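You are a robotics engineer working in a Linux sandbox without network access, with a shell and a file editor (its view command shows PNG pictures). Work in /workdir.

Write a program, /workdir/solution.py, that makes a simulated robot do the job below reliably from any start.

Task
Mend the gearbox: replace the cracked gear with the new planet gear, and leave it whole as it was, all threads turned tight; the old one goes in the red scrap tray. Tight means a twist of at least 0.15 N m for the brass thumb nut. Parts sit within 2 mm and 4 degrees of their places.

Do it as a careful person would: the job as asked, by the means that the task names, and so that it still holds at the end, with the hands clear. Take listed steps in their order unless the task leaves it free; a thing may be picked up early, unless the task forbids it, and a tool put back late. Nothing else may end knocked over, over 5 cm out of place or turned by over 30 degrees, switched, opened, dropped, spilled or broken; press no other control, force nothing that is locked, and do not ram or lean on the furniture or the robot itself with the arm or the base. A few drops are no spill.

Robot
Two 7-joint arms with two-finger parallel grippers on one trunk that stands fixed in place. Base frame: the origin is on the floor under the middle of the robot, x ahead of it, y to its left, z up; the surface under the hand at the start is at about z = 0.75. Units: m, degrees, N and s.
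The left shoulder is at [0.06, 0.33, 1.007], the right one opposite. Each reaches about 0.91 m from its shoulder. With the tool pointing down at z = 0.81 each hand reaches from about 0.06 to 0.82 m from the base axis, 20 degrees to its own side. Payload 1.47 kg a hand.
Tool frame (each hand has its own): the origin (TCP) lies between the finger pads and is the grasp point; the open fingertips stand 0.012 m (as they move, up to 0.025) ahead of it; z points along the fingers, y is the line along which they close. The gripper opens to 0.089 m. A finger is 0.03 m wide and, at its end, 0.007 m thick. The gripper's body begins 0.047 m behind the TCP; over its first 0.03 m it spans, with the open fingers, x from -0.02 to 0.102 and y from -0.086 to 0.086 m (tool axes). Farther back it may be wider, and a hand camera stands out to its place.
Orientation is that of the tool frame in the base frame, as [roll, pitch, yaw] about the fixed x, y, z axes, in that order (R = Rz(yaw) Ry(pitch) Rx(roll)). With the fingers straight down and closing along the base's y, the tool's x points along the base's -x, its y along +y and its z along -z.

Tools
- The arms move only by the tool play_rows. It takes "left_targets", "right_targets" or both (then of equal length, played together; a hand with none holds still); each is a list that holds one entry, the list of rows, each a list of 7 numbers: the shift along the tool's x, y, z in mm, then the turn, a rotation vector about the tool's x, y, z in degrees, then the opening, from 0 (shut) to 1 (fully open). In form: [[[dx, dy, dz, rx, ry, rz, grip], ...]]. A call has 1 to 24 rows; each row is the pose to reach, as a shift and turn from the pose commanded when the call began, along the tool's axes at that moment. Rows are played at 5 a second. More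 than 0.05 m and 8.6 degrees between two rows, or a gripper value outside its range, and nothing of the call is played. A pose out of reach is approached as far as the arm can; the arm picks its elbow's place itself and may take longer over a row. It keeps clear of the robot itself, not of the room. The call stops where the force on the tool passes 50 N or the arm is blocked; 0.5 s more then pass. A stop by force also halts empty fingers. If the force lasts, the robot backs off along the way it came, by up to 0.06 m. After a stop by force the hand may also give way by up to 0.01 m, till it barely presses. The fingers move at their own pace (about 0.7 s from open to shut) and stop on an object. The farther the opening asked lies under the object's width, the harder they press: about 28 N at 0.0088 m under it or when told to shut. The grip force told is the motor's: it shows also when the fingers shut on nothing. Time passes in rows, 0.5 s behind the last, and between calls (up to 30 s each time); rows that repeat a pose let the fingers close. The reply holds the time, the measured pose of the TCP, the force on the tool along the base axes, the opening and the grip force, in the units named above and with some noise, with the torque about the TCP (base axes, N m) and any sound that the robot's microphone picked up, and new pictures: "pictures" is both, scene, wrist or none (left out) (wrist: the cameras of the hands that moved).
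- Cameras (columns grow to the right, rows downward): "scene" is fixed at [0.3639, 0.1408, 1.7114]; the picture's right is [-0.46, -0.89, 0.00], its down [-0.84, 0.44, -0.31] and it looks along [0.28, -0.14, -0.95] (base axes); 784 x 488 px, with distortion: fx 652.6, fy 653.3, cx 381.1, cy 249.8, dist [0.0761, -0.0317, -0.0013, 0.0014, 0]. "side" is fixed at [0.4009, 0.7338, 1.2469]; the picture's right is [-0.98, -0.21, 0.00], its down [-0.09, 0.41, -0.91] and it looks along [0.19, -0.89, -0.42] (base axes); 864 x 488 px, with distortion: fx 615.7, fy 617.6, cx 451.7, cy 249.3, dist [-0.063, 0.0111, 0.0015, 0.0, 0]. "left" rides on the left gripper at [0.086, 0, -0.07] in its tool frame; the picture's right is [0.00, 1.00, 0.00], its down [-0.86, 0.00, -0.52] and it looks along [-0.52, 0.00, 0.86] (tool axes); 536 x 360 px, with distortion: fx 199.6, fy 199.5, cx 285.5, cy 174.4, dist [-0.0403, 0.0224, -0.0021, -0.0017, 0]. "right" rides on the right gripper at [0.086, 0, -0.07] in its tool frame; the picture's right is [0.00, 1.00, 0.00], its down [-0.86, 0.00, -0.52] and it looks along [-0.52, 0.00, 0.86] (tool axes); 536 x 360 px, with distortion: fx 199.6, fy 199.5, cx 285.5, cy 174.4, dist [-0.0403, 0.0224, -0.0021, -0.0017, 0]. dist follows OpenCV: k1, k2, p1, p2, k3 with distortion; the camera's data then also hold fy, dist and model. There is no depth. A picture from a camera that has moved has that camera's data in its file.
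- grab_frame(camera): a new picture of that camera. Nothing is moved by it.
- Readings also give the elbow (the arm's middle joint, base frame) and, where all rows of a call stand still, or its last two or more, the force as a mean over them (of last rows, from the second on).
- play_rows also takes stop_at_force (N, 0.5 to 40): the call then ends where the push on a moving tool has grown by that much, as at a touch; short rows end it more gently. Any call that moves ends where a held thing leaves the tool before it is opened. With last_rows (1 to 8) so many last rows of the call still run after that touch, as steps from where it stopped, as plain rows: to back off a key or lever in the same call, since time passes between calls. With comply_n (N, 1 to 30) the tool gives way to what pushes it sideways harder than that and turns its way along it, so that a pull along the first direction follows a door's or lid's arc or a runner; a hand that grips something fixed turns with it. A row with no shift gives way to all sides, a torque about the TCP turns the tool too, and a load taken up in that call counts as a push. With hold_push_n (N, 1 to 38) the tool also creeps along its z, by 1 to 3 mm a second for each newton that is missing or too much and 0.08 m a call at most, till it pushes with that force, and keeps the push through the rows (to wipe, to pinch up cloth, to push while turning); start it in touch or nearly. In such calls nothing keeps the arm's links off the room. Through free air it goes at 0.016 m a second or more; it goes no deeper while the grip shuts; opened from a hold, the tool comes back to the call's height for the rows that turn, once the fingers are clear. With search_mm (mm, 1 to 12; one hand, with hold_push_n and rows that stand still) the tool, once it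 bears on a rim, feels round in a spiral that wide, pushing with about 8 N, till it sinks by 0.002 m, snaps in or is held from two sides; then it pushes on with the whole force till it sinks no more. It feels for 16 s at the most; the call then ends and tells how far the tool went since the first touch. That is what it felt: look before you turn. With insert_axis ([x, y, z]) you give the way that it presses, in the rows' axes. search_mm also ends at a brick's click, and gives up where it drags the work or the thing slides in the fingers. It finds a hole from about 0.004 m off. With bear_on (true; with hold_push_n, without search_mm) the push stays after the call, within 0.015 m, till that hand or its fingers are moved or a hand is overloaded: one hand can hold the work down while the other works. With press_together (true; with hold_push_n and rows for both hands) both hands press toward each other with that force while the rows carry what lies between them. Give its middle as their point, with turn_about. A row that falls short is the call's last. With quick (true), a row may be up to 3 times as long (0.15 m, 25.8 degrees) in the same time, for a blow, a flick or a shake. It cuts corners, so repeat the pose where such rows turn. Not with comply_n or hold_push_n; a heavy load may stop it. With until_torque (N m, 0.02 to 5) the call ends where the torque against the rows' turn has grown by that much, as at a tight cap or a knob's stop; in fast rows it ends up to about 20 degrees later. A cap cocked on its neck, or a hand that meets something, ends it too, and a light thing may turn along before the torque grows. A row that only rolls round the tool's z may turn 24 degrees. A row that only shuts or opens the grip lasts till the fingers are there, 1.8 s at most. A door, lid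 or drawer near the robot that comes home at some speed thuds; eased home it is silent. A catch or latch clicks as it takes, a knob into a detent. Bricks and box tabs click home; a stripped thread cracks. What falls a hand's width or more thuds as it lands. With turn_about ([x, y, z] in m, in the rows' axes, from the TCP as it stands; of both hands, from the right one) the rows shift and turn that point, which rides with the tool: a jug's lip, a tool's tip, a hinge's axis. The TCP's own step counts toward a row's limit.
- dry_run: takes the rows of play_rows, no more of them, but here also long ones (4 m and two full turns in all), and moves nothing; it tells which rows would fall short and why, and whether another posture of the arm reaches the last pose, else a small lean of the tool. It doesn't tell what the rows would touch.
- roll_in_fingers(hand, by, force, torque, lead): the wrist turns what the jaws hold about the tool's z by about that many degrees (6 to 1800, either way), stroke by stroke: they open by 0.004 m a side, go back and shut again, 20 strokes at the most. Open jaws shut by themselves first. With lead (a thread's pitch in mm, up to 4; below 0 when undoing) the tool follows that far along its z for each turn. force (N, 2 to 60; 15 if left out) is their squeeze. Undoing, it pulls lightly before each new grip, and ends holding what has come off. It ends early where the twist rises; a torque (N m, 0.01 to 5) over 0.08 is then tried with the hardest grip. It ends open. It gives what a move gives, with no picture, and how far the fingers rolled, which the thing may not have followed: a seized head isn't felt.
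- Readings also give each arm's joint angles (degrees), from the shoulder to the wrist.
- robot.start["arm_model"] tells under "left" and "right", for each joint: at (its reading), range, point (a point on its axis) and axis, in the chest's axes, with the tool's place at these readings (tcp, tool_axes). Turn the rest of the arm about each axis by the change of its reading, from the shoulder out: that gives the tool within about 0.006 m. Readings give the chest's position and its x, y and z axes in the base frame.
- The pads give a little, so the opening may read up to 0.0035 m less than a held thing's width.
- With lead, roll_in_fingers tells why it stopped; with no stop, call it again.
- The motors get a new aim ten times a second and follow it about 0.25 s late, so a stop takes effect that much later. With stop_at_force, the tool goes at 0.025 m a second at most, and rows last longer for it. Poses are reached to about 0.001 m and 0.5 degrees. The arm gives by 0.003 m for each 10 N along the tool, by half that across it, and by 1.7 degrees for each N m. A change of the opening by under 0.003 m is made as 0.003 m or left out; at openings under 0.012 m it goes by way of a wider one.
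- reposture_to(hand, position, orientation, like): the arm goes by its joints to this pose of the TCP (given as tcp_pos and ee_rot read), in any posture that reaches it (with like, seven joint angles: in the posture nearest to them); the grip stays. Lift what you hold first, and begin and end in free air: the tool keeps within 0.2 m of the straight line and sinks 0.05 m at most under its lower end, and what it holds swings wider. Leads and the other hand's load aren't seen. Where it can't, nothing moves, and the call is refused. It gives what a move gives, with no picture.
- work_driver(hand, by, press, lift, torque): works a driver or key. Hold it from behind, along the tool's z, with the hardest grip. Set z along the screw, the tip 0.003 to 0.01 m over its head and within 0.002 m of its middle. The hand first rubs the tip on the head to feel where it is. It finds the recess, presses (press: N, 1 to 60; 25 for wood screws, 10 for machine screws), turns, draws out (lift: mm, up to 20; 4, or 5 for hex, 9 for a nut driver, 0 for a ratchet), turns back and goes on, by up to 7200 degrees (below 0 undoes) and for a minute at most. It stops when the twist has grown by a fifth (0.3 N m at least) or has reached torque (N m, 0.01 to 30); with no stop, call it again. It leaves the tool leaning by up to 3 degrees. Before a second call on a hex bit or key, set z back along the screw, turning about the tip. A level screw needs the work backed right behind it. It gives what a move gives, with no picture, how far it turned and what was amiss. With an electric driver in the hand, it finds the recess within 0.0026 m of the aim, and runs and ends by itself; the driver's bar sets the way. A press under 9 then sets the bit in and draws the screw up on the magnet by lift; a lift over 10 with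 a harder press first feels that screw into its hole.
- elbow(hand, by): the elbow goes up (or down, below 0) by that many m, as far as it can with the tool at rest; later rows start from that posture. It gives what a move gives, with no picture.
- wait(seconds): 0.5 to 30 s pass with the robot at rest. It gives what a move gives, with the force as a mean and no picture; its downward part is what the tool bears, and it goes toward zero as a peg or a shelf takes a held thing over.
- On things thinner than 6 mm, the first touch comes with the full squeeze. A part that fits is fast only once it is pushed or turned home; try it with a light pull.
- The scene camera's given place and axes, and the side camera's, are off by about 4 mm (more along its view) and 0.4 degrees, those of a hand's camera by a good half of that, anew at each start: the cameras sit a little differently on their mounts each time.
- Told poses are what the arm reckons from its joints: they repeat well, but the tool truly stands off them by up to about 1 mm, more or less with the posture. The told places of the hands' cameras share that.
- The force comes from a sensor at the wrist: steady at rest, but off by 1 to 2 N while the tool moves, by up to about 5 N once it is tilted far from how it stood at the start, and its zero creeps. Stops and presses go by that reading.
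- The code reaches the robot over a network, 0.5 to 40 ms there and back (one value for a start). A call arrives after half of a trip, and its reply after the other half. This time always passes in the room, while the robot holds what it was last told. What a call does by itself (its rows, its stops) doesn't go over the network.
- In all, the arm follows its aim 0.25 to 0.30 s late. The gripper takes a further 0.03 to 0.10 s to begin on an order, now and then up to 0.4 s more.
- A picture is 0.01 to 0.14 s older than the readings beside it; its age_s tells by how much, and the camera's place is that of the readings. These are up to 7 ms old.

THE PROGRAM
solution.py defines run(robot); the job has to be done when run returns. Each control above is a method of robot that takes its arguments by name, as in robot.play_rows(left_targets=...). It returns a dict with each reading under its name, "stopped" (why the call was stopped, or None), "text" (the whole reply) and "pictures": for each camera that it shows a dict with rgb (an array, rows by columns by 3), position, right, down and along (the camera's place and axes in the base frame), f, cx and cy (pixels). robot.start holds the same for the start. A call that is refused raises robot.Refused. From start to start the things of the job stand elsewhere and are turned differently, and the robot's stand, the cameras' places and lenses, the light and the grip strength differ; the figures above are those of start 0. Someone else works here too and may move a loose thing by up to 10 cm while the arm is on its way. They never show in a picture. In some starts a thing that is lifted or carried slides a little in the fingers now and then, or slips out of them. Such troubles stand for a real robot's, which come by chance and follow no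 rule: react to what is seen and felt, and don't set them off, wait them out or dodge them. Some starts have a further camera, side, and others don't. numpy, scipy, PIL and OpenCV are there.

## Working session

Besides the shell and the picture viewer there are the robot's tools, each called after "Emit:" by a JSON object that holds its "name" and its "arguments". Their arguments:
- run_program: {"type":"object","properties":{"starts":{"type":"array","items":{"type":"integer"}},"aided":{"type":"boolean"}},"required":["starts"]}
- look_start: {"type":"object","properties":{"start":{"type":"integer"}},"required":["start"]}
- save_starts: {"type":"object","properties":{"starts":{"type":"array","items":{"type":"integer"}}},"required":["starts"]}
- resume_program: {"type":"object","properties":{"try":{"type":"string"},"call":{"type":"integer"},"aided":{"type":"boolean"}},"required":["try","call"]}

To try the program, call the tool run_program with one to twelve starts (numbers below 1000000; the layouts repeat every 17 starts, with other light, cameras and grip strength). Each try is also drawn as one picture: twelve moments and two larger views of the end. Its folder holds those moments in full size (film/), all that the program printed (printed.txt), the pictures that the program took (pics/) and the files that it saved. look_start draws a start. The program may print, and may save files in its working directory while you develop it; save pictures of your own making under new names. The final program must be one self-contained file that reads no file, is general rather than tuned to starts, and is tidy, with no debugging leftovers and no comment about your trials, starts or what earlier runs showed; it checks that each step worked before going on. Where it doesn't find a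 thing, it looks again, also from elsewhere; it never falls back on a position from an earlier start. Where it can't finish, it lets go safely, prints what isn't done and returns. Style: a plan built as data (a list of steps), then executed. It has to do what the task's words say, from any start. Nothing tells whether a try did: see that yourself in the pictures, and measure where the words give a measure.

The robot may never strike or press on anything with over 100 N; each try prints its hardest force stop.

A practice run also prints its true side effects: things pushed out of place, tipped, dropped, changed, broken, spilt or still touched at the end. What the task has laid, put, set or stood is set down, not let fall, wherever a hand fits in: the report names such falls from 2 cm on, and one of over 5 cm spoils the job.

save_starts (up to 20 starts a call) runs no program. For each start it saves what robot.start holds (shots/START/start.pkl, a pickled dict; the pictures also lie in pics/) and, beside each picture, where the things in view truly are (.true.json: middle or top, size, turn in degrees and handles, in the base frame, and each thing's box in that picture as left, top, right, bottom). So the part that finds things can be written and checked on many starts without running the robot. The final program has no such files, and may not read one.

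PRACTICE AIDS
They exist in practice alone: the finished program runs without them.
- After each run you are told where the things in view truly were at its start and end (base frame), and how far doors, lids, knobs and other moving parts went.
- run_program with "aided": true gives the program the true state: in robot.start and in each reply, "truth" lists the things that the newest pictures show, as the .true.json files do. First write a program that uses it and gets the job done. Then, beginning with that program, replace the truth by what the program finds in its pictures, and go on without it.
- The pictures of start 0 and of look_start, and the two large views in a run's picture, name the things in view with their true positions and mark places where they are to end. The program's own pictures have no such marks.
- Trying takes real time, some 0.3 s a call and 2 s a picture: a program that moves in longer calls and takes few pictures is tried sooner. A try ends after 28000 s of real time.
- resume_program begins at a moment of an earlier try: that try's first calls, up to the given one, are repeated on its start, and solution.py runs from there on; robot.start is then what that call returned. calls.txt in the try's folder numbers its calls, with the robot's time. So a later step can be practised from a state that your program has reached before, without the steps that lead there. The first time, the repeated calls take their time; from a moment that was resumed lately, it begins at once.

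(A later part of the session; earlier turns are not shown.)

Emit:
{"name": "run_program", "arguments": {"starts": [18,19,20,21,22,23,24,25,26,27,28,29], "aided": true}}

```text
start 18: the program ran to its end; ended at 781 s after 479 calls; force stops 0; side effects: none; picture: runs/020_start18/film.png
truly, at the start (base frame, m): sun gear middle [0.586, 0.08, 0.811], turned -90.0 degrees; planet gear middle [0.616, 0.08, 0.811], turned 10.0 degrees; planet gear middle [0.497, 0.144, 0.762], turned 4.0 degrees; planet gear middle [0.571, 0.054, 0.811], turned -110.0 degrees; ring gear middle [0.586, 0.08, 0.811], turned -90.0 degrees; gearbox cover middle [0.586, 0.08, 0.826], turned -90.0 degrees; brass thumb nut middle [0.616, 0.08, 0.837], turned -90.0 degrees; brass thumb nut middle [0.571, 0.106, 0.837], turned -90.0 degrees; brass thumb nut middle [0.571, 0.054, 0.837], turned -90.0 degrees; cracked gear middle [0.571, 0.106, 0.811], turned 130.0 degrees; scrap top [0.699, -0.052, 0.756], turned 94.0 degrees; nozzle case middle [0.471, 0.415, 0.773], turned -90.0 degrees; glue stick middle [0.561, 0.415, 0.793], turned -90.0 degrees; grease pot middle [0.471, 0.495, 0.771], turned -90.0 degrees; cleaner bottle middle [0.561, 0.495, 0.8], turned -90.0 degrees
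truly, at the end (base frame, m): sun gear middle [0.586, 0.08, 0.811], turned -90.0 degrees; planet gear middle [0.616, 0.08, 0.811], turned 10.0 degrees; planet gear middle [0.571, 0.106, 0.811], turned 131.0 degrees; planet gear middle [0.571, 0.054, 0.811], turned -110.0 degrees; ring gear middle [0.586, 0.08, 0.811], turned -90.0 degrees; gearbox cover middle [0.586, 0.08, 0.826], turned -90.0 degrees; brass thumb nut middle [0.616, 0.08, 0.837], turned -4.0 degrees; brass thumb nut middle [0.571, 0.106, 0.837], turned -35.0 degrees; brass thumb nut middle [0.571, 0.054, 0.837], turned -26.0 degrees; cracked gear middle [0.697, -0.052, 0.766], turned 96.0 degrees; scrap top [0.699, -0.052, 0.756], turned 94.0 degrees; nozzle case middle [0.471, 0.415, 0.773], turned -90.0 degrees; glue stick middle [0.561, 0.415, 0.793], turned -90.0 degrees; cleaner bottle middle [0.561, 0.495, 0.8], turned -90.0 degrees
the gearbox is mended
t=781 calls=479 right elbow min -0.38

start 19: the program ran to its end; ended at 806 s after 469 calls; force stops 0; side effects: none; picture: runs/020_start19/film.png
truly, at the start (base frame, m): sun gear middle [0.586, 0.08, 0.811], turned -90.0 degrees; planet gear middle [0.616, 0.08, 0.811], turned 10.0 degrees; planet gear middle [0.574, -0.02, 0.762], turned 117.0 degrees; planet gear middle [0.571, 0.054, 0.811], turned -110.0 degrees; ring gear middle [0.586, 0.08, 0.811], turned -90.0 degrees; gearbox cover middle [0.586, 0.08, 0.826], turned -90.0 degrees; brass thumb nut middle [0.616, 0.08, 0.837], turned -90.0 degrees; brass thumb nut middle [0.571, 0.106, 0.837], turned -90.0 degrees; brass thumb nut middle [0.571, 0.054, 0.837], turned -90.0 degrees; cracked gear middle [0.571, 0.106, 0.811], turned 130.0 degrees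; scrap top [0.716, -0.09, 0.756], turned -90.0 degrees; nozzle case middle [0.471, 0.415, 0.773], turned -90.0 degrees; glue stick middle [0.561, 0.415, 0.793], turned -90.0 degrees; grease pot middle [0.471, 0.495, 0.771], turned -90.0 degrees; cleaner bottle middle [0.561, 0.495, 0.8], turned -90.0 degrees
truly, at the end (base frame, m): sun gear middle [0.586, 0.08, 0.811], turned -90.0 degrees; planet gear middle [0.616, 0.08, 0.811], turned 10.0 degrees; planet gear middle [0.571, 0.106, 0.811], turned 170.0 degrees; planet gear middle [0.571, 0.054, 0.811], turned -110.0 degrees; ring gear middle [0.586, 0.08, 0.811], turned -90.0 degrees; gearbox cover middle [0.586, 0.08, 0.826], turned 150.0 degrees; brass thumb nut middle [0.616, 0.08, 0.837], turned 0.0 degrees; brass thumb nut middle [0.571, 0.106, 0.837], turned -38.0 degrees; brass thumb nut middle [0.571, 0.054, 0.837], turned -24.0 degrees; cracked gear middle [0.715, -0.089, 0.766], turned 100.0 degrees; scrap top [0.716, -0.09, 0.756], turned -90.0 degrees; nozzle case middle [0.471, 0.415, 0.773], turned -90.0 degrees; glue stick middle [0.561, 0.415, 0.793], turned -90.0 degrees; cleaner bottle middle [0.561, 0.495, 0.8], turned -90.0 degrees
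trying again: something was in the way of the left hand
the gearbox is mended
t=806 calls=469 right elbow min -0.3629

start 20: the program ran to its end; ended at 773 s after 455 calls; force stops 0; side effects: none; picture: runs/020_start20/film.png
truly, at the start (base frame, m): sun gear middle [0.586, 0.08, 0.811], turned -90.0 degrees; planet gear middle [0.616, 0.08, 0.811], turned 10.0 degrees; planet gear middle [0.619, 0.171, 0.762], turned -43.0 degrees; planet gear middle [0.571, 0.054, 0.811], turned -110.0 degrees; ring gear middle [0.586, 0.08, 0.811], turned -90.0 degrees; gearbox cover middle [0.586, 0.08, 0.826], turned -90.0 degrees; brass thumb nut middle [0.616, 0.08, 0.837], turned -90.0 degrees; brass thumb nut middle [0.571, 0.106, 0.837], turned -90.0 degrees; brass thumb nut middle [0.571, 0.054, 0.837], turned -90.0 degrees; cracked gear middle [0.571, 0.106, 0.811], turned 130.0 degrees; scrap top [0.56, -0.076, 0.756], turned 144.0 degrees; red scrap tray middle [0.56, -0.076, 0.763], turned 144.0 degrees; nozzle case middle [0.471, 0.415, 0.773], turned -90.0 degrees
truly, at the end (base frame, m): sun gear middle [0.586, 0.08, 0.811], turned -90.0 degrees; planet gear middle [0.616, 0.08, 0.811], turned 11.0 degrees; planet gear middle [0.571, 0.106, 0.811], turned -150.0 degrees; planet gear middle [0.571, 0.054, 0.811], turned -111.0 degrees; ring gear middle [0.586, 0.08, 0.811], turned -90.0 degrees; gearbox cover middle [0.586, 0.08, 0.826], turned -90.0 degrees; brass thumb nut middle [0.616, 0.08, 0.837], turned -18.0 degrees; brass thumb nut middle [0.571, 0.106, 0.837], turned -41.0 degrees; brass thumb nut middle [0.571, 0.054, 0.837], turned -27.0 degrees; cracked gear middle [0.561, -0.079, 0.766], turned 85.0 degrees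; scrap top [0.56, -0.076, 0.756], turned 143.0 degrees; nozzle case middle [0.471, 0.415, 0.773], turned -90.0 degrees; glue stick middle [0.561, 0.415, 0.793], turned -90.0 degrees; grease pot middle [0.471, 0.495, 0.771], turned -90.0 degrees; cleaner bottle middle [0.561, 0.495, 0.8], turned -90.0 degrees
the gearbox is mended
t=773 calls=455 right elbow min -0.3378

start 21: the program ran to its end; ended at 782 s after 462 calls; force stops 0; side effects: none; picture: runs/020_start21/film.png
truly, at the start (base frame, m): sun gear middle [0.636, -0.02, 0.811], turned -90.0 degrees; planet gear middle [0.666, -0.02, 0.811], turned 10.0 degrees; planet gear middle [0.585, -0.099, 0.762], turned 173.0 degrees; planet gear middle [0.621, -0.046, 0.811], turned -110.0 degrees; ring gear middle [0.636, -0.02, 0.811], turned -90.0 degrees; gearbox cover middle [0.636, -0.02, 0.826], turned -90.0 degrees; brass thumb nut middle [0.666, -0.02, 0.837], turned -90.0 degrees; brass thumb nut middle [0.621, 0.006, 0.837], turned -90.0 degrees; brass thumb nut middle [0.621, -0.046, 0.837], turned -90.0 degrees; cracked gear middle [0.621, 0.006, 0.811], turned 130.0 degrees; scrap top [0.766, -0.19, 0.756], turned -90.0 degrees; nozzle case middle [0.521, 0.315, 0.773], turned -90.0 degrees; glue stick middle [0.611, 0.315, 0.793], turned -90.0 degrees
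truly, at the end (base frame, m): sun gear middle [0.636, -0.02, 0.811], turned -90.0 degrees; planet gear middle [0.666, -0.02, 0.811], turned 10.0 degrees; planet gear middle [0.621, 0.006, 0.811], turned -130.0 degrees; planet gear middle [0.621, -0.046, 0.811], turned -110.0 degrees; ring gear middle [0.636, -0.02, 0.811], turned -90.0 degrees; gearbox cover middle [0.636, -0.02, 0.826], turned -90.0 degrees; brass thumb nut middle [0.666, -0.02, 0.837], turned -13.0 degrees; brass thumb nut middle [0.621, 0.006, 0.837], turned -20.0 degrees; brass thumb nut middle [0.621, -0.046, 0.837], turned -27.0 degrees; cracked gear middle [0.763, -0.191, 0.766], turned 86.0 degrees; scrap top [0.766, -0.19, 0.756], turned -90.0 degrees; nozzle case middle [0.521, 0.315, 0.773], turned -90.0 degrees; grease pot middle [0.521, 0.395, 0.771], turned -90.0 degrees; glue stick middle [0.611, 0.315, 0.793], turned -90.0 degrees; cleaner bottle middle [0.611, 0.395, 0.8], turned -90.0 degrees
the gearbox is mended
t=782 calls=462 right elbow min -0.4751

start 22: the program ran to its end; ended at 771 s after 452 calls; force stops 0; side effects: none; picture: runs/020_start22/film.png
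truly, at the start (base frame, m): sun gear middle [0.586, 0.08, 0.811], turned -90.0 degrees; planet gear middle [0.616, 0.08, 0.811], turned 10.0 degrees; planet gear middle [0.674, 0.017, 0.762], turned -97.0 degrees; planet gear middle [0.571, 0.054, 0.811], turned -110.0 degrees; ring gear middle [0.586, 0.08, 0.811], turned -90.0 degrees; gearbox cover middle [0.586, 0.08, 0.826], turned -90.0 degrees; brass thumb nut middle [0.616, 0.08, 0.837], turned -90.0 degrees; brass thumb nut middle [0.571, 0.106, 0.837], turned -90.0 degrees; brass thumb nut middle [0.571, 0.054, 0.837], turned -90.0 degrees; cracked gear middle [0.571, 0.106, 0.811], turned 130.0 degrees; scrap top [0.633, -0.088, 0.756], turned -41.0 degrees; nozzle case middle [0.471, 0.415, 0.773], turned -90.0 degrees; glue stick middle [0.561, 0.415, 0.793], turned -90.0 degrees; grease pot middle [0.471, 0.495, 0.771], turned -90.0 degrees; cleaner bottle middle [0.561, 0.495, 0.8], turned -90.0 degrees; red scrap tray middle [0.633, -0.088, 0.763], turned -41.0 degrees
truly, at the end (base frame, m): sun gear middle [0.586, 0.08, 0.811], turned -89.0 degrees; planet gear middle [0.616, 0.08, 0.811], turned 11.0 degrees; planet gear middle [0.571, 0.106, 0.811], turned -90.0 degrees; planet gear middle [0.571, 0.054, 0.811], turned -111.0 degrees; ring gear middle [0.586, 0.081, 0.811], turned -90.0 degrees; gearbox cover middle [0.586, 0.08, 0.826], turned -90.0 degrees; brass thumb nut middle [0.616, 0.08, 0.837], turned -24.0 degrees; brass thumb nut middle [0.571, 0.106, 0.837], turned -39.0 degrees; brass thumb nut middle [0.571, 0.054, 0.837], turned -26.0 degrees; cracked gear middle [0.633, -0.091, 0.766], turned 80.0 degrees; scrap top [0.633, -0.088, 0.756], turned -41.0 degrees; nozzle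 case middle [0.471, 0.415, 0.773], turned -90.0 degrees; glue stick middle [0.561, 0.415, 0.793], turned -90.0 degrees; grease pot middle [0.471, 0.495, 0.771], turned -90.0 degrees; cleaner bottle middle [0.561, 0.495, 0.8], turned -90.0 degrees
trying again: something was in the way of the left hand
the gearbox is mended
t=771 calls=452 right elbow min -0.3731

start 23: the program ran to its end; ended at 827 s after 496 calls; force stops 0; side effects: none; picture: runs/020_start23/film.png
truly, at the start (base frame, m): sun gear middle [0.586, 0.08, 0.811], turned -90.0 degrees; planet gear middle [0.616, 0.08, 0.811], turned 10.0 degrees; planet gear middle [0.551, -0.126, 0.762], turned 149.0 degrees; planet gear middle [0.571, 0.054, 0.811], turned -110.0 degrees; ring gear middle [0.586, 0.08, 0.811], turned -90.0 degrees; gearbox cover middle [0.586, 0.08, 0.826], turned -90.0 degrees; brass thumb nut middle [0.616, 0.08, 0.837], turned -90.0 degrees; brass thumb nut middle [0.571, 0.106, 0.837], turned -90.0 degrees; brass thumb nut middle [0.571, 0.054, 0.837], turned -90.0 degrees; cracked gear middle [0.571, 0.106, 0.811], turned 130.0 degrees; scrap top [0.69, 0.083, 0.756], turned 80.0 degrees; nozzle case middle [0.471, 0.415, 0.773], turned -90.0 degrees
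truly, at the end (base frame, m): sun gear middle [0.586, 0.08, 0.811], turned -90.0 degrees; planet gear middle [0.616, 0.08, 0.811], turned 10.0 degrees; planet gear middle [0.571, 0.106, 0.811], turned 171.0 degrees; planet gear middle [0.571, 0.054, 0.811], turned -110.0 degrees; ring gear middle [0.586, 0.08, 0.811], turned -90.0 degrees; gearbox cover middle [0.586, 0.08, 0.826], turned -90.0 degrees; brass thumb nut middle [0.616, 0.08, 0.837], turned -4.0 degrees; brass thumb nut middle [0.571, 0.106, 0.837], turned -39.0 degrees; brass thumb nut middle [0.571, 0.054, 0.837], turned -104.0 degrees; cracked gear middle [0.69, 0.081, 0.766], turned 35.0 degrees; scrap top [0.69, 0.083, 0.756], turned 80.0 degrees; nozzle case middle [0.471, 0.415, 0.773], turned -90.0 degrees; glue stick middle [0.561, 0.415, 0.793], turned -90.0 degrees; cleaner bottle middle [0.561, 0.495, 0.8], turned -90.0 degrees
trying again: the third nut slipped out of the fingers
the gearbox is mended
t=827 calls=496 right elbow min -0.3649

start 24: the program ran to its end; ended at 996 s after 576 calls; force stops 0; side effects: none; picture: runs/020_start24/film.png
truly, at the start (base frame, m): sun gear middle [0.636, 0.03, 0.811], turned -90.0 degrees; planet gear middle [0.666, 0.03, 0.811], turned 10.0 degrees; planet gear middle [0.749, -0.088, 0.762], turned -171.0 degrees; planet gear middle [0.621, 0.004, 0.811], turned -110.0 degrees; ring gear middle [0.636, 0.03, 0.811], turned -90.0 degrees; gearbox cover middle [0.636, 0.03, 0.826], turned -90.0 degrees; brass thumb nut middle [0.666, 0.03, 0.837], turned -90.0 degrees; brass thumb nut middle [0.621, 0.056, 0.837], turned -90.0 degrees; brass thumb nut middle [0.621, 0.004, 0.837], turned -90.0 degrees; cracked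 gear middle [0.621, 0.056, 0.811], turned 130.0 degrees; scrap top [0.62, -0.134, 0.756], turned 148.0 degrees; nozzle case middle [0.521, 0.365, 0.773], turned -90.0 degrees; glue stick middle [0.611, 0.365, 0.793], turned -90.0 degrees; grease pot middle [0.521, 0.445, 0.771], turned -90.0 degrees; cleaner bottle middle [0.611, 0.445, 0.8], turned -90.0 degrees; red scrap tray middle [0.62, -0.134, 0.763], turned 148.0 degrees
truly, at the end (base frame, m): sun gear middle [0.636, 0.03, 0.811], turned -90.0 degrees; planet gear middle [0.666, 0.03, 0.811], turned 10.0 degrees; planet gear middle [0.621, 0.056, 0.811], turned -150.0 degrees; planet gear middle [0.621, 0.004, 0.811], turned -110.0 degrees; ring gear middle [0.636, 0.03, 0.811], turned -90.0 degrees; gearbox cover middle [0.636, 0.03, 0.826], turned -90.0 degrees; brass thumb nut middle [0.666, 0.03, 0.837], turned -10.0 degrees; brass thumb nut middle [0.621, 0.056, 0.837], turned -21.0 degrees; brass thumb nut middle [0.621, 0.004, 0.837], turned 156.0 degrees; cracked gear middle [0.612, -0.135, 0.766], turned 5.0 degrees; scrap top [0.62, -0.134, 0.756], turned 148.0 degrees; glue stick middle [0.611, 0.365, 0.793], turned -90.0 degrees; cleaner bottle middle [0.611, 0.445, 0.8], turned -90.0 degrees
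trying again: the cracked gear slipped out of the fingers
trying again: the fingers did not get hold of the cracked gear
trying again: the third nut did not catch its thread
the gearbox is mended
t=996 calls=576 right elbow min -0.4178

start 25: the program ran to its end; ended at 925 s after 524 calls; force stops 0; side effects: none; picture: runs/020_start25/film.png
truly, at the start (base frame, m): sun gear middle [0.586, 0.08, 0.811], turned -90.0 degrees; planet gear middle [0.616, 0.08, 0.811], turned 10.0 degrees; planet gear middle [0.596, -0.028, 0.762], turned -158.0 degrees; planet gear middle [0.571, 0.054, 0.811], turned -110.0 degrees; ring gear middle [0.586, 0.08, 0.811], turned -90.0 degrees; gearbox cover middle [0.586, 0.08, 0.826], turned -90.0 degrees; brass thumb nut middle [0.616, 0.08, 0.837], turned -90.0 degrees; brass thumb nut middle [0.571, 0.106, 0.837], turned -90.0 degrees; brass thumb nut middle [0.571, 0.054, 0.837], turned -90.0 degrees; cracked gear middle [0.571, 0.106, 0.811], turned 130.0 degrees; scrap top [0.716, -0.09, 0.756], turned -90.0 degrees; nozzle case middle [0.471, 0.415, 0.773], turned -90.0 degrees; glue stick middle [0.561, 0.415, 0.793], turned -90.0 degrees; grease pot middle [0.471, 0.495, 0.771], turned -90.0 degrees; cleaner bottle middle [0.561, 0.495, 0.8], turned -90.0 degrees; red scrap tray middle [0.716, -0.09, 0.763], turned -90.0 degrees
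truly, at the end (base frame, m): sun gear middle [0.586, 0.08, 0.811], turned -88.0 degrees; planet gear middle [0.616, 0.08, 0.811], turned 7.0 degrees; planet gear middle [0.571, 0.106, 0.811], turned -152.0 degrees; planet gear middle [0.571, 0.054, 0.811], turned -110.0 degrees; ring gear middle [0.587, 0.08, 0.811], turned -90.0 degrees; gearbox cover middle [0.586, 0.081, 0.826], turned 150.0 degrees; brass thumb nut middle [0.616, 0.08, 0.837], turned -11.0 degrees; brass thumb nut middle [0.571, 0.106, 0.837], turned -46.0 degrees; brass thumb nut middle [0.571, 0.054, 0.837], turned -25.0 degrees; cracked gear middle [0.716, -0.091, 0.766], turned 100.0 degrees; scrap top [0.716, -0.09, 0.756], turned -90.0 degrees; nozzle case middle [0.471, 0.415, 0.773], turned -90.0 degrees; glue stick middle [0.561, 0.415, 0.793], turned -90.0 degrees; grease pot middle [0.471, 0.495, 0.771], turned -90.0 degrees; cleaner bottle middle [0.561, 0.495, 0.8], turned -90.0 degrees
trying again: the third nut slipped out of the fingers
trying again: the cover slipped out of the fingers
trying again: the second nut does not show in its place
the gearbox is mended
t=925 calls=524 right elbow min -0.3651

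start 26: the program ran to its end; ended at 749 s after 439 calls; force stops 0; side effects: none; picture: runs/020_start26/film.png
truly, at the start (base frame, m): sun gear middle [0.586, 0.08, 0.811], turned -90.0 degrees; planet gear middle [0.616, 0.08, 0.811], turned 10.0 degrees; planet gear middle [0.581, 0.179, 0.762], turned -20.0 degrees; planet gear middle [0.571, 0.054, 0.811], turned -110.0 degrees; ring gear middle [0.586, 0.08, 0.811], turned -90.0 degrees; gearbox cover middle [0.586, 0.08, 0.826], turned -90.0 degrees; brass thumb nut middle [0.616, 0.08, 0.837], turned -90.0 degrees; brass thumb nut middle [0.571, 0.106, 0.837], turned -90.0 degrees; brass thumb nut middle [0.571, 0.054, 0.837], turned -90.0 degrees; cracked gear middle [0.571, 0.106, 0.811], turned 130.0 degrees; scrap top [0.506, -0.053, 0.756], turned 55.0 degrees; glue stick middle [0.561, 0.415, 0.793], turned -90.0 degrees; nozzle case middle [0.471, 0.415, 0.773], turned -90.0 degrees; cleaner bottle middle [0.561, 0.495, 0.8], turned -90.0 degrees; grease pot middle [0.471, 0.495, 0.771], turned -90.0 degrees; red scrap tray middle [0.506, -0.053, 0.763], turned 55.0 degrees
truly, at the end (base frame, m): sun gear middle [0.586, 0.08, 0.811], turned -91.0 degrees; planet gear middle [0.616, 0.08, 0.811], turned 10.0 degrees; planet gear middle [0.571, 0.106, 0.811], turned -170.0 degrees; planet gear middle [0.571, 0.054, 0.811], turned -110.0 degrees; ring gear middle [0.586, 0.08, 0.811], turned -90.0 degrees; gearbox cover middle [0.586, 0.08, 0.826], turned -90.0 degrees; brass thumb nut middle [0.616, 0.08, 0.837], turned -32.0 degrees; brass thumb nut middle [0.571, 0.106, 0.837], turned -36.0 degrees; brass thumb nut middle [0.571, 0.054, 0.837], turned -40.0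 degrees; cracked gear middle [0.506, -0.057, 0.766], turned 136.0 degrees; scrap top [0.506, -0.053, 0.756], turned 55.0 degrees; nozzle case middle [0.471, 0.415, 0.773], turned -90.0 degrees; glue stick middle [0.561, 0.415, 0.793], turned -90.0 degrees; cleaner bottle middle [0.561, 0.495, 0.8], turned -90.0 degrees
the gearbox is mended
t=748 calls=439 right elbow min -0.3589

start 27: the program ran to its end; ended at 785 s after 475 calls; force stops 0; side effects: none; picture: runs/020_start27/film.png
truly, at the start (base frame, m): sun gear middle [0.586, 0.03, 0.811], turned -90.0 degrees; planet gear middle [0.616, 0.03, 0.811], turned 10.0 degrees; planet gear middle [0.516, -0.05, 0.762], turned 154.0 degrees; planet gear middle [0.571, 0.004, 0.811], turned -110.0 degrees; ring gear middle [0.586, 0.03, 0.811], turned -90.0 degrees; gearbox cover middle [0.586, 0.03, 0.826], turned -90.0 degrees; brass thumb nut middle [0.616, 0.03, 0.837], turned -90.0 degrees; brass thumb nut middle [0.571, 0.056, 0.837], turned -90.0 degrees; brass thumb nut middle [0.571, 0.004, 0.837], turned -90.0 degrees; cracked gear middle [0.571, 0.056, 0.811], turned 130.0 degrees; scrap top [0.695, 0.026, 0.756], turned 145.0 degrees; nozzle case middle [0.471, 0.365, 0.773], turned -90.0 degrees; glue stick middle [0.561, 0.365, 0.793], turned -90.0 degrees; grease pot middle [0.471, 0.445, 0.771], turned -90.0 degrees; cleaner bottle middle [0.561, 0.445, 0.8], turned -90.0 degrees; red scrap tray middle [0.695, 0.026, 0.763], turned 145.0 degrees
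truly, at the end (base frame, m): sun gear middle [0.586, 0.03, 0.811], turned -90.0 degrees; planet gear middle [0.616, 0.03, 0.811], turned 10.0 degrees; planet gear middle [0.571, 0.056, 0.811], turned -170.0 degrees; planet gear middle [0.571, 0.004, 0.811], turned -110.0 degrees; ring gear middle [0.586, 0.03, 0.811], turned -90.0 degrees; gearbox cover middle [0.586, 0.03, 0.826], turned -90.0 degrees; brass thumb nut middle [0.616, 0.03, 0.837], turned -9.0 degrees; brass thumb nut middle [0.571, 0.056, 0.837], turned -31.0 degrees; brass thumb nut middle [0.571, 0.004, 0.837], turned -29.0 degrees; cracked gear middle [0.695, 0.023, 0.766], turned 40.0 degrees; scrap top [0.695, 0.026, 0.756], turned 145.0 degrees; nozzle case middle [0.471, 0.365, 0.773], turned -90.0 degrees; glue stick middle [0.561, 0.365, 0.793], turned -90.0 degrees; grease pot middle [0.471, 0.445, 0.771], turned -90.0 degrees; cleaner bottle middle [0.561, 0.445, 0.8], turned -90.0 degrees
trying again: the fingers did not get hold of the new gear
trying again: the third nut slipped out of the fingers
the gearbox is mended
t=785 calls=475 right elbow min -0.4321

start 28: the program ran to its end; ended at 920 s after 534 calls; force stops 0; side effects: none; picture: runs/020_start28/film.png
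truly, at the start (base frame, m): sun gear middle [0.586, 0.08, 0.811], turned -90.0 degrees; planet gear middle [0.616, 0.08, 0.811], turned 10.0 degrees; planet gear middle [0.652, 0.148, 0.762], turned -86.0 degrees; planet gear middle [0.571, 0.054, 0.811], turned -110.0 degrees; ring gear middle [0.586, 0.08, 0.811], turned -90.0 degrees; gearbox cover middle [0.586, 0.08, 0.826], turned -90.0 degrees; brass thumb nut middle [0.616, 0.08, 0.837], turned -90.0 degrees; brass thumb nut middle [0.571, 0.106, 0.837], turned -90.0 degrees; brass thumb nut middle [0.571, 0.054, 0.837], turned -90.0 degrees; cracked gear middle [0.571, 0.106, 0.811], turned 130.0 degrees; scrap top [0.716, -0.09, 0.756], turned -90.0 degrees; red scrap tray middle [0.716, -0.09, 0.763], turned -90.0 degrees
truly, at the end (base frame, m): sun gear middle [0.586, 0.08, 0.811], turned -89.0 degrees; planet gear middle [0.616, 0.08, 0.811], turned 10.0 degrees; planet gear middle [0.571, 0.106, 0.811], turned -170.0 degrees; planet gear middle [0.571, 0.054, 0.811], turned -110.0 degrees; ring gear middle [0.586, 0.08, 0.811], turned -90.0 degrees; gearbox cover middle [0.586, 0.08, 0.826], turned -90.0 degrees; brass thumb nut middle [0.616, 0.08, 0.837], turned -9.0 degrees; brass thumb nut middle [0.571, 0.106, 0.837], turned -39.0 degrees; brass thumb nut middle [0.571, 0.054, 0.837], turned -75.0 degrees; cracked gear middle [0.712, -0.094, 0.766], turned 102.0 degrees; scrap top [0.716, -0.09, 0.756], turned -90.0 degrees; nozzle case middle [0.471, 0.415, 0.773], turned -90.0 degrees; glue stick middle [0.561, 0.415, 0.793], turned -90.0 degrees; grease pot middle [0.471, 0.495, 0.771], turned -90.0 degrees; cleaner bottle middle [0.561, 0.495, 0.8], turned -90.0 degrees
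trying again: the fingers did not get hold of the third nut
trying again: the third nut is hard to get at
the gearbox is mended
t=920 calls=534 right elbow min -0.368

start 29: the program ran to its end; ended at 836 s after 492 calls; force stops 0; side effects: none; picture: runs/020_start29/film.png
truly, at the start (base frame, m): sun gear middle [0.636, 0.03, 0.811], turned -90.0 degrees; planet gear middle [0.666, 0.03, 0.811], turned 10.0 degrees; planet gear middle [0.728, 0.054, 0.762], turned 176.0 degrees; planet gear middle [0.621, 0.004, 0.811], turned -110.0 degrees; ring gear middle [0.636, 0.03, 0.811], turned -90.0 degrees; gearbox cover middle [0.636, 0.03, 0.826], turned -90.0 degrees; brass thumb nut middle [0.666, 0.03, 0.837], turned -90.0 degrees; brass thumb nut middle [0.621, 0.056, 0.837], turned -90.0 degrees; brass thumb nut middle [0.621, 0.004, 0.837], turned -90.0 degrees; cracked gear middle [0.621, 0.056, 0.811], turned 130.0 degrees; scrap top [0.679, -0.125, 0.756], turned -153.0 degrees; red scrap tray middle [0.679, -0.125, 0.763], turned -153.0 degrees; nozzle case middle [0.521, 0.365, 0.773], turned -90.0 degrees; glue stick middle [0.611, 0.365, 0.793], turned -90.0 degrees
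truly, at the end (base frame, m): sun gear middle [0.636, 0.03, 0.811], turned -90.0 degrees; planet gear middle [0.666, 0.03, 0.811], turned 10.0 degrees; planet gear middle [0.621, 0.056, 0.811], turned -90.0 degrees; planet gear middle [0.621, 0.004, 0.811], turned -110.0 degrees; ring gear middle [0.636, 0.031, 0.811], turned -90.0 degrees; gearbox cover middle [0.636, 0.03, 0.826], turned -90.0 degrees; brass thumb nut middle [0.666, 0.03, 0.837], turned -11.0 degrees; brass thumb nut middle [0.621, 0.056, 0.837], turned -20.0 degrees; brass thumb nut middle [0.621, 0.004, 0.837], turned -24.0 degrees; cracked gear middle [0.677, -0.127, 0.766], turned 65.0 degrees; scrap top [0.679, -0.125, 0.756], turned -153.0 degrees; nozzle case middle [0.521, 0.365, 0.773], turned -90.0 degrees; glue stick middle [0.611, 0.365, 0.793], turned -90.0 degrees; grease pot middle [0.521, 0.445, 0.771], turned -90.0 degrees; cleaner bottle middle [0.611, 0.445, 0.8], turned -90.0 degrees
trying again: the second nut slipped out of the fingers
the gearbox is mended
t=836 calls=492 right elbow min -0.4288
```

```bash
cd /workdir && ./summ.py 020; ./ev.py 020 | cut -c1-200; cat summ.py | head -20; for s in 21 27 18; do head -4 runs/020_start$s/log.txt | cut -c1-200; done
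```

```text
020_start18 twist [0.21, 0.21, 0.21] searches 2 | [7] #202  left hand out of reach, approached as far as the arm can: row 6 (row  [7] #207  left hand out of reach, approached as far as the arm can: row 2 (row  [8] #208  left hand out of reach, approached as far as the arm can: row 1 (row  [8] #209  left hand out of reach, approached as far as the arm can: row 1 (row  [16] the gearbox is mended
020_start19 twist [0.2, 0.23, 0.21] searches 0 | [11] trying again: something was in the way of the left hand [16] the gearbox is mended
020_start20 twist [0.2, 0.21, 0.29] searches 1 | [16] the gearbox is mended
020_start21 twist [0.21, 0.23, 0.24] searches 1 | [16] the gearbox is mended
020_start22 twist [0.21, 0.27, 0.26] searches 1 | [10] trying again: something was in the way of the left hand [16] the gearbox is mended
020_start23 twist [0.2, 0.25, 0.24] searches 0 | [14] trying again: the third nut slipped out of the fingers [16] the gearbox is mended
020_start24 twist [0.21, 0.22, 0.25] searches 0 | [9] trying again: the cracked gear slipped out of the fingers [9] trying again: the fingers did not get hold of the cracked gear [14] trying again: the third nut did not catch its thread [16] the gearbox is mended
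020_start25 twist [0.18, 0.24, 0.25] searches 0 | [6] trying again: the third nut slipped out of the fingers [11] trying again: the cover slipped out of the fingers [15] trying again: the second nut does not show in its place [16] the gearbox is mended
020_start26 twist [0.21, 0.21, 0.24] searches 1 | [16] the gearbox is mended
020_start27 twist [0.19, 0.22, 0.23] searches 1 | [10] trying again: the fingers did not get hold of the new gear [14] trying again: the third nut slipped out of the fingers [16] the gearbox is mended
020_start28 twist [0.19, 0.25, 0.2] searches 1 | [14] trying again: the fingers did not get hold of the third nut [14] trying again: the third nut is hard to get at [16] the gearbox is mended
020_start29 twist [0.22, 0.19, 0.23] searches 1 | [13] trying again: the second nut slipped out of the fingers [16] the gearbox is mended
== runs/020_start18
 273[7] #202  left hand out of reach, approached as far as the arm can: row 6 (row 6: joint 1 at its end (1 is at the shoulder); short by 0.008
 278[7] #207  left hand out of reach, approached as far as the arm can: row 2 (row 2: joint 1 at its end (1 is at the shoulder); short by 0.006
 281[8] #208  left hand out of reach, approached as far as the arm can: row 1 (row 1: joint 1 at its end (1 is at the shoulder); short by 0.006
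 282[8] #209  left hand out of reach, approached as far as the arm can: row 1 (row 1: joint 1 at its end (1 is at the shoulder); short by 0.014
 655[16] PRINT the gearbox is mended
== runs/020_start19
 389[11]  take(,cover,(0.08473,left,[552.1 235.7 752.1],10.2,0)) !! Again('something was in the way of the left hand')
 390[11] PRINT trying again: something was in the way of the left hand
 649[16] PRINT the gearbox is mended
== runs/020_start20
 615[16] PRINT the gearbox is mended
== runs/020_start21
 630[16] PRINT the gearbox is mended
== runs/020_start22
 335[10]  take(,new gear,(9.664,left,[671.2 4.6 752.2],-1.239,0)) !! Again('something was in the way of the left hand')
 336[10] PRINT trying again: something was in the way of the left hand
 619[16] PRINT the gearbox is mended
== runs/020_start23
 528[14] PRINT trying again: the third nut slipped out of the fingers
  fit (1.076,[495. 6.9 762.6],axis[ 0.94 -0.32 -0.12]) | true brass t [502, 4, 764] -112/90
 554[14]  best_pinch(,third nut) = (58.6,left,[504.6 3.6 759.3],171.2,-5,0.03918) [1.0s]
  fit (1.284,[473.5 -6.9 750.1],axis[-0.11 0.07 0.99]) | true brass t [471, -6, 759] -148/0
 688[16] PRINT the gearbox is mended
== runs/020_start24
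 298[9] PRINT trying again: the cracked gear slipped out of the fingers
  fit (0.5563,[621.3 56.4 806. ],axis[ 0.36 -0.4 0.84]) | true cracked [621, 56, 811] 131/0
 368[9]  take(,cracked gear,(0.1909,right,[471.8 108.6 752.2],21.35,0)) !! Again('the fingers did not get hold of the cracked gear')
 369[9] PRINT trying again: the fingers did not get hold of the cracked gear
 699[14] PRINT trying again: the third nut did not catch its thread
  fit (1.351,[535.8 -35.6 750.8],axis[-0.02 0.11 0.99]) | true brass t [536, -34, 759] -112/0
 824[16] PRINT the gearbox is mended
== runs/020_start25
 260[6] PRINT trying again: the third nut slipped out of the fingers
  fit (1.406,[487.9 5.6 750.8],axis[0.08 0.14 0.99]) | true brass t [488, 9, 759] -114/0
 419[11] PRINT trying again: the cover slipped out of the fingers
  fit (1.626,[538.1 184.1 751.3],axis[-0.02 0.01 1. ]) | true gearbox [537, 185, 756] -129/0
 715[15] PRINT trying again: the second nut does not show in its place
 737[16] PRINT the gearbox is mended
== runs/020_start26
 599[16] PRINT the gearbox is mended
== runs/020_start27
 334[10]  take(,new gear,(1.101,left,[513.8 -52.5 751.8],53.23,0)) !! Again('the fingers did not get hold of the new gear')
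 335[10] PRINT trying again: the fingers did not get hold of the new gear
 571[14] PRINT trying again: the third nut slipped out of the fingers
  fit (0.9765,[571.3 2.9 834.4],axis[-0.04 0.01 1. ]) | true brass t [571, 4, 842] -67/0
 663[16] PRINT the gearbox is mended
== runs/020_start28
 560[14]  take(,third nut,(1.78,left,[485.5 6. 751.3],260,0)) !! Again('the fingers did not get hold of the third nut')
 561[14] PRINT trying again: the fingers did not get hold of the third nut
 576[14] PRINT trying again: the third nut is hard to get at
  fit (0.95,[522.7 74.4 751.4],axis[-0.04 0.19 0.98]) | true brass t [522, 79, 759] -120/0
 600[14]  best_pinch(,third nut) = (32.34,left,[511.3 76. 756.2],361.7,15,0.03311) [1.6s]
  fit (1.336,[437.2 77.2 750.7],axis[-0.2 0.15 0.97]) | true brass t [435, 81, 757] -122/0
 750[16] PRINT the gearbox is mended
== runs/020_start29
 494[13] PRINT trying again: the second nut slipped out of the fingers
  fit (1.37,[540.8 86.2 751.1],axis[-0.23 0.09 0.97]) | true brass t [539, 88, 759] -62/0
 678[16] PRINT the gearbox is mended
#!/usr/bin/env python3
import sys,glob,re
for d in sorted(glob.glob(f'runs/{sys.argv[1]}_start*'),key=lambda d:int(d.split('start')[1])):
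    L=open(d+'/log.txt').read().split('\n'); step=''; ev=[]
    for l in L:
        if l.startswith('STEP'): step=l.split()[1]
        elif l.startswith('PRINT'): ev.append(f'[{step}] '+l[6:].split('; not done')[0])
        elif 'leant' in l or 'blocked' in l or 'out of reach' in l: ev.append(f'[{step}] {l.split()[0]} '+l.split('||')[1][:70])
        elif l.startswith('Traceback'): ev.append(f'[{step}] CRASH '+L[-2])
    tw=re.findall(r'twist_home.* = (\S+)','\n'.join(L)); srch=len(re.findall('search_mm=','\n'.join(L)))
    print(d[5:],'twist',[round(float(t),2) for t in tw],'searches',srch,'|',' '.join(ev))
STEP 0 tuck_elbows[] after call 0 t0
    #1 t2 repo l n1 [] -> [376.1, 107.7, 1105.1] [-179.9, 0.0, 179.9] F[0.1, -0.3, 0.3] T0.0 w89.0 j[-6, -22, 33, 112, 12, 87, -156] 
    #2 t4 repo r n1 [] -> [406.5, -222.3, 1066.5] [-179.8, -0.1, -179.8] F[0.0, 0.1, 0.2] T0.0 w89.0 j[-10, -25, 22, 122, 9, 81, -172] 
STEP 1 find_gearbox[] after call 2 t4
STEP 0 tuck_elbows[] after call 0 t0
    #1 t2 repo l n1 [] -> [413.2, 209.3, 1023.7] [-180.0, 0.1, 179.9] F[0.0, -0.2, 0.1] T0.01 w88.8 j[1, -21, 16, 128, 6, 73, -166] 
    #2 t4 repo r n1 [] -> [357.9, -159.2, 1091.5] [-180.0, 0.0, 179.9] F[0.1, 0.1, 0.0] T0.0 w88.8 j[-6, -30, 27, 121, 13, 86, -164] 
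STEP 1 find_gearbox[] after call 2 t4
STEP 0 tuck_elbows[] after call 0 t0
    #1 t2 repo l n1 [] -> [382.2, 261.9, 1079.9] [-180.0, 0.0, 179.9] F[0.4, -0.1, 0.1] T0.0 w88.9 j[-4, -30, 12, 125, 6, 84, -174] 
    #2 t4 repo r n1 [] -> [371.3, -125.3, 1133.1] [179.9, 0.2, -179.9] F[-0.5, 0.4, -0.2] T0.0 w88.9 j[-3, -22, 28, 109, 10, 91, -157] 
STEP 1 find_gearbox[] after call 2 t4
```

```bash
cd /workdir && sed -n 268,292p runs/020_start18/log.txt | grep -v truth | cut -c1-300; echo; sed -n 376,400p runs/020_start19/log.txt | cut -c1-330; echo; sed -n 324,340p runs/020_start22/log.txt | cut -c1-330
```

```text
    #198 t304 play l n6 [-131.8, -46.7, 0.2, -0.1, 0.1, 45.0, 0.3] -> [612.4, 79.9, 890.3] [-179.9, 0.0, 179.6] F[0.9, -0.1, 0.0] T0.0 w24.6 j[155, -68, -94, 84, -68, 89, -122] 
    #199 t306 play l n5 [-0.0, 0.1, 41.5, -0.0, -0.0, -0.1, 0.3] -> [612.7, 80.4, 848.3] [-179.9, 0.1, 179.8] F[1.3, 0.3, 0.1] T-0.01 w24.6 j[154, -71, -96, 86, -70, 85, -121] stop_at_force=6
    #200 t307 play l n1 [0.0, 0.0, 0.0, 0.0, 0.0, 0.0, 0.0] -> [612.7, 80.2, 848.3] [-180.0, 0.1, 179.9] F[1.6, 2.2, 0.3] T0.0 w16.8 j[155, -71, -96, 86, -70, 85, -121] 
    #201 t308 play l n5 [-0.0, -0.0, -23.5, -0.0, 0.0, -0.0, 0.0] -> [612.1, 79.7, 872.6] [-179.9, 0.1, 179.8] F[1.5, 0.2, -0.5] T0.0 w16.8 j[155, -69, -95, 85, -69, 87, -122] stop_at_force=12
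  free_spot(,cover,[526.7 -69.7 752. ],) = [526.7 -69.7 752. ] [0.0s]
    #202 t310 play l n6 [60.8, -156.8, 0.0, 0.0, -0.1, 15.0, 0.0] -> [554.5, -69.3, 872.3] [180.0, 0.3, 165.7] F[1.7, 0.3, 0.0] T-0.01 w16.8 j[175, -76, -90, 75, -76, 93, -123]  || left hand out of reach, approached as far as the arm can: row 6 (row 6: joint 1 at its end (1 is at the shoulder); shor
    #203 t311 play l n3 [1.2, -7.6, 64.0, 0.0, 0.2, 0.7, 0.0] -> [551.0, -75.8, 808.5] [-179.9, 0.1, 165.1] F[1.3, 0.4, -0.2] T-0.01 w16.8 j[175, -84, -90, 78, -84, 91, -122] 
    #204 t312 play l n3 [-0.1, -0.1, 22.0, -0.0, 0.0, 0.0, 0.0] -> [551.3, -75.5, 785.4] [180.0, 0.1, 165.1] F[1.4, 0.2, -0.7] T0.0 w16.8 j[175, -85, -92, 78, -85, 89, -122] stop_at_force=6
    #205 t315 play l n16 [0.0, -0.0, 16.0, 0.0, 0.0, -0.0, 0.0] -> [551.1, -75.8, 778.3] [180.0, 0.2, 165.1] F[1.3, 0.0, 0.0] T0.0 w16.8 j[175, -86, -92, 78, -85, 88, -122] stop_at_force=2.5 || stopped in row 10 (left hand): the force on the tool changed by as much as was asked; the commanded pose n
    #206 t316 play l n1 [0.0, 0.0, 0.0, 0.0, 0.0, 0.0, 0.3] -> [551.3, -75.0, 778.4] [180.0, 0.2, 165.1] F[1.2, 0.5, -0.1] T0.0 w26.9 j[175, -86, -92, 78, -85, 88, -122] 
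    #207 t317 play l n4 [-0.4, 0.7, -111.7, -0.0, -0.0, -0.0, 0.3] -> [552.9, -72.9, 828.0] [180.0, 0.1, 165.1] F[1.6, 0.1, -0.3] T-0.01 w26.9 j[175, -83, -88, 77, -83, 93, -122]  || left hand out of reach, approached as far as the arm can: row 2 (row 2: joint 1 at its end (1 is at the shoulder); sh
  set_down(,left,[526.7 -69.7 752. ]) = None [0.1s]
STEP 8 find_cracked_gear[] after call 207 t317
    #208 t318 play l n3 [-0.1, 0.0, -62.0, -0.0, 0.0, 0.0, 0.3] -> [553.7, -72.5, 843.1] [180.0, 0.2, 165.1] F[1.4, 0.2, 0.0] T-0.01 w26.9 j[175, -80, -90, 76, -80, 93, -123] stop_at_force=15 || left hand out of reach, approached as far as the arm can: row 1 (row 1: joint 1 at its end (1 is at the s
    #209 t319 play l n6 [-0.5, 0.0, -153.9, -0.0, 0.0, -0.0, 0.3] -> [553.7, -71.2, 853.8] [-180.0, 0.1, 165.7] F[1.5, 1.1, -0.1] T-0.01 w26.9 j[175, -76, -92, 76, -76, 91, -123]  || left hand out of reach, approached as far as the arm can: row 1 (row 1: joint 1 at its end (1 is at the shoulder); sh
    #210 t322 play l n17 [257.0, 307.1, -288.6, -0.0, 0.1, -42.2, 0.3] -> [380.4, 290.5, 1141.6] [-179.9, 0.2, -152.5] F[1.1, 0.2, -0.2] T-0.01 w26.9 j[107, -66, -41, 109, -44, 121, -92] 
    #211 t326 repo l n1 [] -> [380.5, 291.0, 1140.9] [180.0, 0.3, -152.7] F[1.5, 0.5, 0.1] T0.0 w26.9 j[-18, -30, 17, 115, 8, 94, -155] 
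    #212 t329 play l n14 [-140.6, -304.9, 251.7, 0.1, 0.3, 22.7, 0.6] -> [647.0, 84.8, 890.5] [180.0, -0.3, -175.0] F[1.7, 0.4, 0.0] T-0.01 w52.6 j[3, 40, 28, 77, -19, 68, -142] 
    #213 t330 play l n2 [0.0, 0.0, 0.0, 0.0, 0.0, 0.0, 0.6] -> [646.9, 84.9, 890.9] [-179.9, -0.2, -175.0] F[1.8, 0.6, -0.1] T-0.01 w52.6 j[3, 40, 28, 78, -19, 68, -142] pictures=wrist
  look_into_gearbox() = pic213 [0.1s]
  teeth(new gear,pic213,[616.7  80.3 801. ]) = -9.396 [0.0s]
  teeth(new gear,pic213,[571.7  54.4 801. ]) = 9.622 [0.0s]
STEP 9 scrap_cracked_gear[] after call 213 t330
    #214 t332 play l n4 [-0.4, -0.4, -107.0, 0.0, 0.2, -0.4, 0.6] -> [646.8, 85.1, 996.9] [-179.9, -0.2, -175.0] F[1.7, 0.8, -0.7] T-0.01 w52.6 j[5, 38, 29, 63, -17, 83, -144] 

    #266 t442 play l n7 [-0.0, -0.0, 6.1, -0.1, -0.0, 0.0, 0.3] -> [572.7, 104.1, 835.8] [-180.0, 0.0, -59.0] F[0.1, -0.1, 0.4] T-0.01 w28.8 j[25, 26, -1, 105, 1, 49, -36] stop_at_force=2.5 || stopped in row 6 (left hand): the force on the tool changed by as much as was asked; the commanded pose now lies on the row's line, as fa
    #267 t443 play l n2 [-0.0, -0.0, -54.3, -0.0, 0.0, 0.0, 0.3] -> [571.6, 104.7, 890.5] [-179.9, 0.0, -59.0] F[-0.1, -0.1, -0.2] T-0.02 w28.8 j[25, 21, -1, 102, 0, 56, -36] 
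STEP 11 fit_cover[] after call 267 t443
    #268 t444 play l n3 [0.0, 0.0, -0.0, 0.0, 0.0, 66.1, 0.4] -> [571.6, 104.2, 890.3] [-179.9, 0.0, -125.4] F[-0.1, -0.3, -0.1] T-0.01 w36.1 j[16, 21, 9, 102, -4, 56, -99] 
    #269 t446 play l n6 [-110.0, 78.1, 0.1, -0.0, 0.0, 44.9, 0.4] -> [571.1, 238.9, 889.9] [180.0, -0.1, -170.2] F[-0.4, 0.3, -0.1] T-0.01 w36.1 j[-1, 14, 12, 112, -4, 54, -158] 
    #270 t447 play l n2 [0.0, 0.0, 0.0, 0.0, 0.0, 0.0, 0.4] -> [571.5, 239.1, 890.2] [179.9, -0.1, -170.0] F[0.1, 0.2, -0.5] T-0.01 w36.1 j[-1, 14, 12, 112, -4, 54, -157] pictures=wrist
      truth sun gea [586, 80, 811] -90/0; planet  [616, 80, 811] 10/0; planet  [571, 106, 811] 170/0; planet  [571, 54, 811] -110/0; ring ge [586, 80, 811] -90/0; gearbox [527, 231, 756] -80/0; brass t [626, 211, 759] -96/0; brass t [485, 141, 759] -80/0; brass t [486, 11, 759] -116/0; cracked [715, -89, 766] 100/0
  hints(cover,pic270,[526.4 231.2 752.1],0.018,0.001) = ([526.4 231.2 752.1]) [0.0s]
  measure(cover,pic270,[526.4 231.2 752.1],0.018) = ([526.5 231.  752.1],10.2) [0.1s]
  look_closely(,cover,[526.4 231.2 752.2]) = (pic270,True) [0.2s]
  locate(,cover) = pic270 [0.2s]
    #271 t448 play l n1 [19.8, -0.0, 0.0, 0.0, -0.0, -0.3, 0.3] -> [551.4, 235.6, 890.2] [180.0, 0.0, -169.6] F[0.0, -0.1, -0.4] T-0.02 w26.9 j[0, 11, 12, 117, -3, 52, -157] 
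    #272 t453 play l n11 [-0.1, -0.0, 108.0, -0.0, -0.0, 0.0, 0.3] -> [551.2, 235.3, 784.9] [179.9, 0.0, -169.6] F[-0.4, 0.1, 0.7] T-0.02 w26.9 j[0, 22, 11, 121, -7, 37, -154] stop_at_force=6 || stopped in row 11 (left hand): the force on the tool changed by as much as was asked; the commanded pose now lies on the row's line, as
  take(,cover,(0.08473,left,[552.1 235.7 752.1],10.2,0)) !! Again('something was in the way of the left hand')
PRINT trying again: something was in the way of the left hand
    #273 t458 play l n4 [0.0, 0.2, -105.2, 0.1, 0.0, -0.0, 0.3] -> [551.9, 235.7, 890.2] [180.0, 0.1, -169.6] F[0.0, -0.2, -0.4] T-0.01 w26.9 j[-2, 11, 13, 117, -3, 52, -156] stop_at_force=15
    #274 t459 play l n1 [-20.9, 0.0, 0.0, 0.0, 0.0, 0.2, 0.4] -> [572.5, 239.6, 890.0] [180.0, 0.0, -170.1] F[-0.1, 0.0, 0.0] T-0.02 w36.1 j[-2, 15, 13, 112, -4, 54, -157] 
    #275 t460 play l n2 [0.0, 0.0, 0.0, 0.0, 0.0, 0.0, 0.4] -> [572.0, 239.5, 889.9] [180.0, 0.1, -170.1] F[-0.1, -0.4, -0.3] T-0.01 w36.1 j[-2, 14, 13, 112, -4, 54, -157] pictures=wrist
      truth sun gea [586, 80, 811] -90/0; planet  [616, 80, 811] 10/0; planet  [571, 106, 811] 170/0; planet  [571, 54, 811] -110/0; ring ge [586, 80, 811] -90/0; gearbox [528, 303, 756] -81/0; brass t [626, 211, 759] -96/0; brass t [485, 141, 759] -80/0; brass t [486, 11, 759] -116/0; cracked [715, -89, 766] 100/0
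  hints(cover,pic275,[526.5 231.  752.1],0.018,0.001) = () [0.0s]
  measure(cover,pic275,[526.5 231.  752.1],0.018) = None [0.0s]
  look_closely(,cover,[526.5 231.  752.1]) = (pic275,False) [0.1s]
  hints(cover,pic275,[586.   80.7 752.1],0.35) = ([528.  300.7 752.1]) [0.1s]
    #276 t461 play l n3 [-13.6, 68.2, -0.0, -0.0, 0.0, -0.1, 0.4] -> [573.5, 309.4, 890.1] [180.0, 0.1, -170.2] F[0.2, -0.2, -0.1] T-0.02 w36.1 j[-7, 13, 10, 114, -3, 53, -166] 
    #277 t462 play l n2 [0.0, 0.0, 0.0, 0.0, 0.0, 0.0, 0.4] -> [573.6, 309.4, 890.0] [180.0, 0.1, -170.1] F[0.1, -0.1, -0.1] T-0.02 w36.1 j[-7, 13, 10, 114, -3, 53, -166] pictures=wrist

    #233 t374 play l n2 [0.0, 0.0, -0.0, 0.0, 0.0, -37.4, 0.4] -> [379.0, 290.1, 1140.8] [-179.9, 0.1, -114.3] F[-0.5, -0.1, -0.1] T0.0 w35.9 j[35, -30, -19, 115, -9, 94, -96] 
    #234 t378 play l n16 [112.8, -366.6, 251.8, -0.1, -0.0, -44.8, 0.4] -> [665.4, 34.6, 890.7] [-180.0, 0.1, -70.0] F[-0.6, 0.5, -0.3] T0.0 w35.9 j[35, 47, -16, 62, 12, 72, -49] 
    #235 t380 play l n2 [0.0, 0.0, 0.0, 0.0, 0.0, 0.0, 0.4] -> [665.3, 34.4, 889.7] [-180.0, 0.1, -70.1] F[-0.8, 0.5, -0.4] T0.0 w35.9 j[35, 47, -16, 62, 12, 72, -50] pictures=wrist
      truth sun gea [586, 80, 811] -88/0; planet  [616, 80, 811] 11/0; planet  [674, 17, 762] -97/0; planet  [571, 54, 811] -111/0; ring ge [586, 81, 811] -90/0; gearbox [527, 230, 756] -80/0; brass t [626, 210, 759] -96/0; brass t [485, 140, 759] -81/0; brass t [486, 10, 759] -115/0; cracked [633, -91, 766] 80/0; red scr [633, 
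  teeth(new gear,pic235,[674.2   4.5 752.2]) = 8.68 [0.0s]
  measure(new gear,pic235,[671.7  18.4 752.2],0.018) = ([674.2   4.5 752.2],8.68) [0.0s]
  look_closely(,new gear,[671.7  18.4 752.2]) = (pic235,True) [0.2s]
  locate(,new gear) = pic235 [0.2s]
    #236 t382 play l n3 [0.0, 0.0, -0.0, 0.0, 0.0, 66.1, 0.3] -> [665.4, 33.9, 890.6] [-179.9, 0.1, -136.4] F[-0.5, 0.4, -0.6] T0.0 w28.8 j[28, 46, -2, 62, 2, 72, -111] 
    #237 t383 play l n6 [16.6, -25.3, 0.0, 0.0, 0.0, 45.1, 0.3] -> [671.4, 4.8, 890.5] [180.0, 0.2, 178.8] F[-0.4, 0.2, -0.3] T0.01 w28.8 j[25, 53, 6, 51, -5, 76, -151] 
    #238 t388 play l n10 [0.1, -0.0, 99.0, 0.0, 0.0, 0.0, 0.3] -> [671.5, 4.0, 797.6] [180.0, 0.1, 178.9] F[-0.1, 0.4, 0.5] T0.0 w28.8 j[26, 57, 4, 59, -4, 64, -151] stop_at_force=6 || stopped in row 10 (left hand): the force on the tool changed by as much as was asked; the commanded pose now lies on the row's line, as far along
  take(,new gear,(9.664,left,[671.2   4.6 752.2],-1.239,0)) !! Again('something was in the way of the left hand')
PRINT trying again: something was in the way of the left hand
    #239 t392 play l n4 [-0.2, 0.0, -92.6, 0.0, 0.0, -0.0, 0.3] -> [670.7, 4.1, 889.8] [180.0, 0.2, 178.9] F[-0.3, 0.4, -0.3] T0.0 w28.8 j[26, 53, 5, 52, -4, 76, -151] stop_at_force=15
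    #240 t393 play l n1 [-16.2, 2.3, -0.0, 0.0, 0.1, 0.1, 0.4] -> [687.6, 6.5, 890.3] [-180.0, 0.0, 178.5] F[-1.1, 0.4, -0.4] T0.0 w35.9 j[26, 60, 5, 38, -4, 82, -153] 
    #241 t394 play l n2 [0.0, 0.0, 0.0, 0.0, 0.0, 0.0, 0.4] -> [687.3, 6.2, 890.0] [-180.0, 0.0, 178.5] F[-0.4, 0.5, -0.3] T0.0 w35.9 j[26, 60, 5, 38, -4, 82, -153] pictures=wrist
      truth sun gea [586, 80, 811] -88/0; planet  [616, 80, 811] 11/0; planet  [674, 17, 762] -97/0; planet  [571, 54, 811] -111/0; ring ge [586, 81, 811] -90/0; gearbox [527, 230, 756] -80/0; brass t [626, 210, 759] -96/0; brass t [485, 140, 759] -81/0; brass t [486, 10, 759] -115/0; cracked [633, -91, 766] 80/0; red scr [633, 
```

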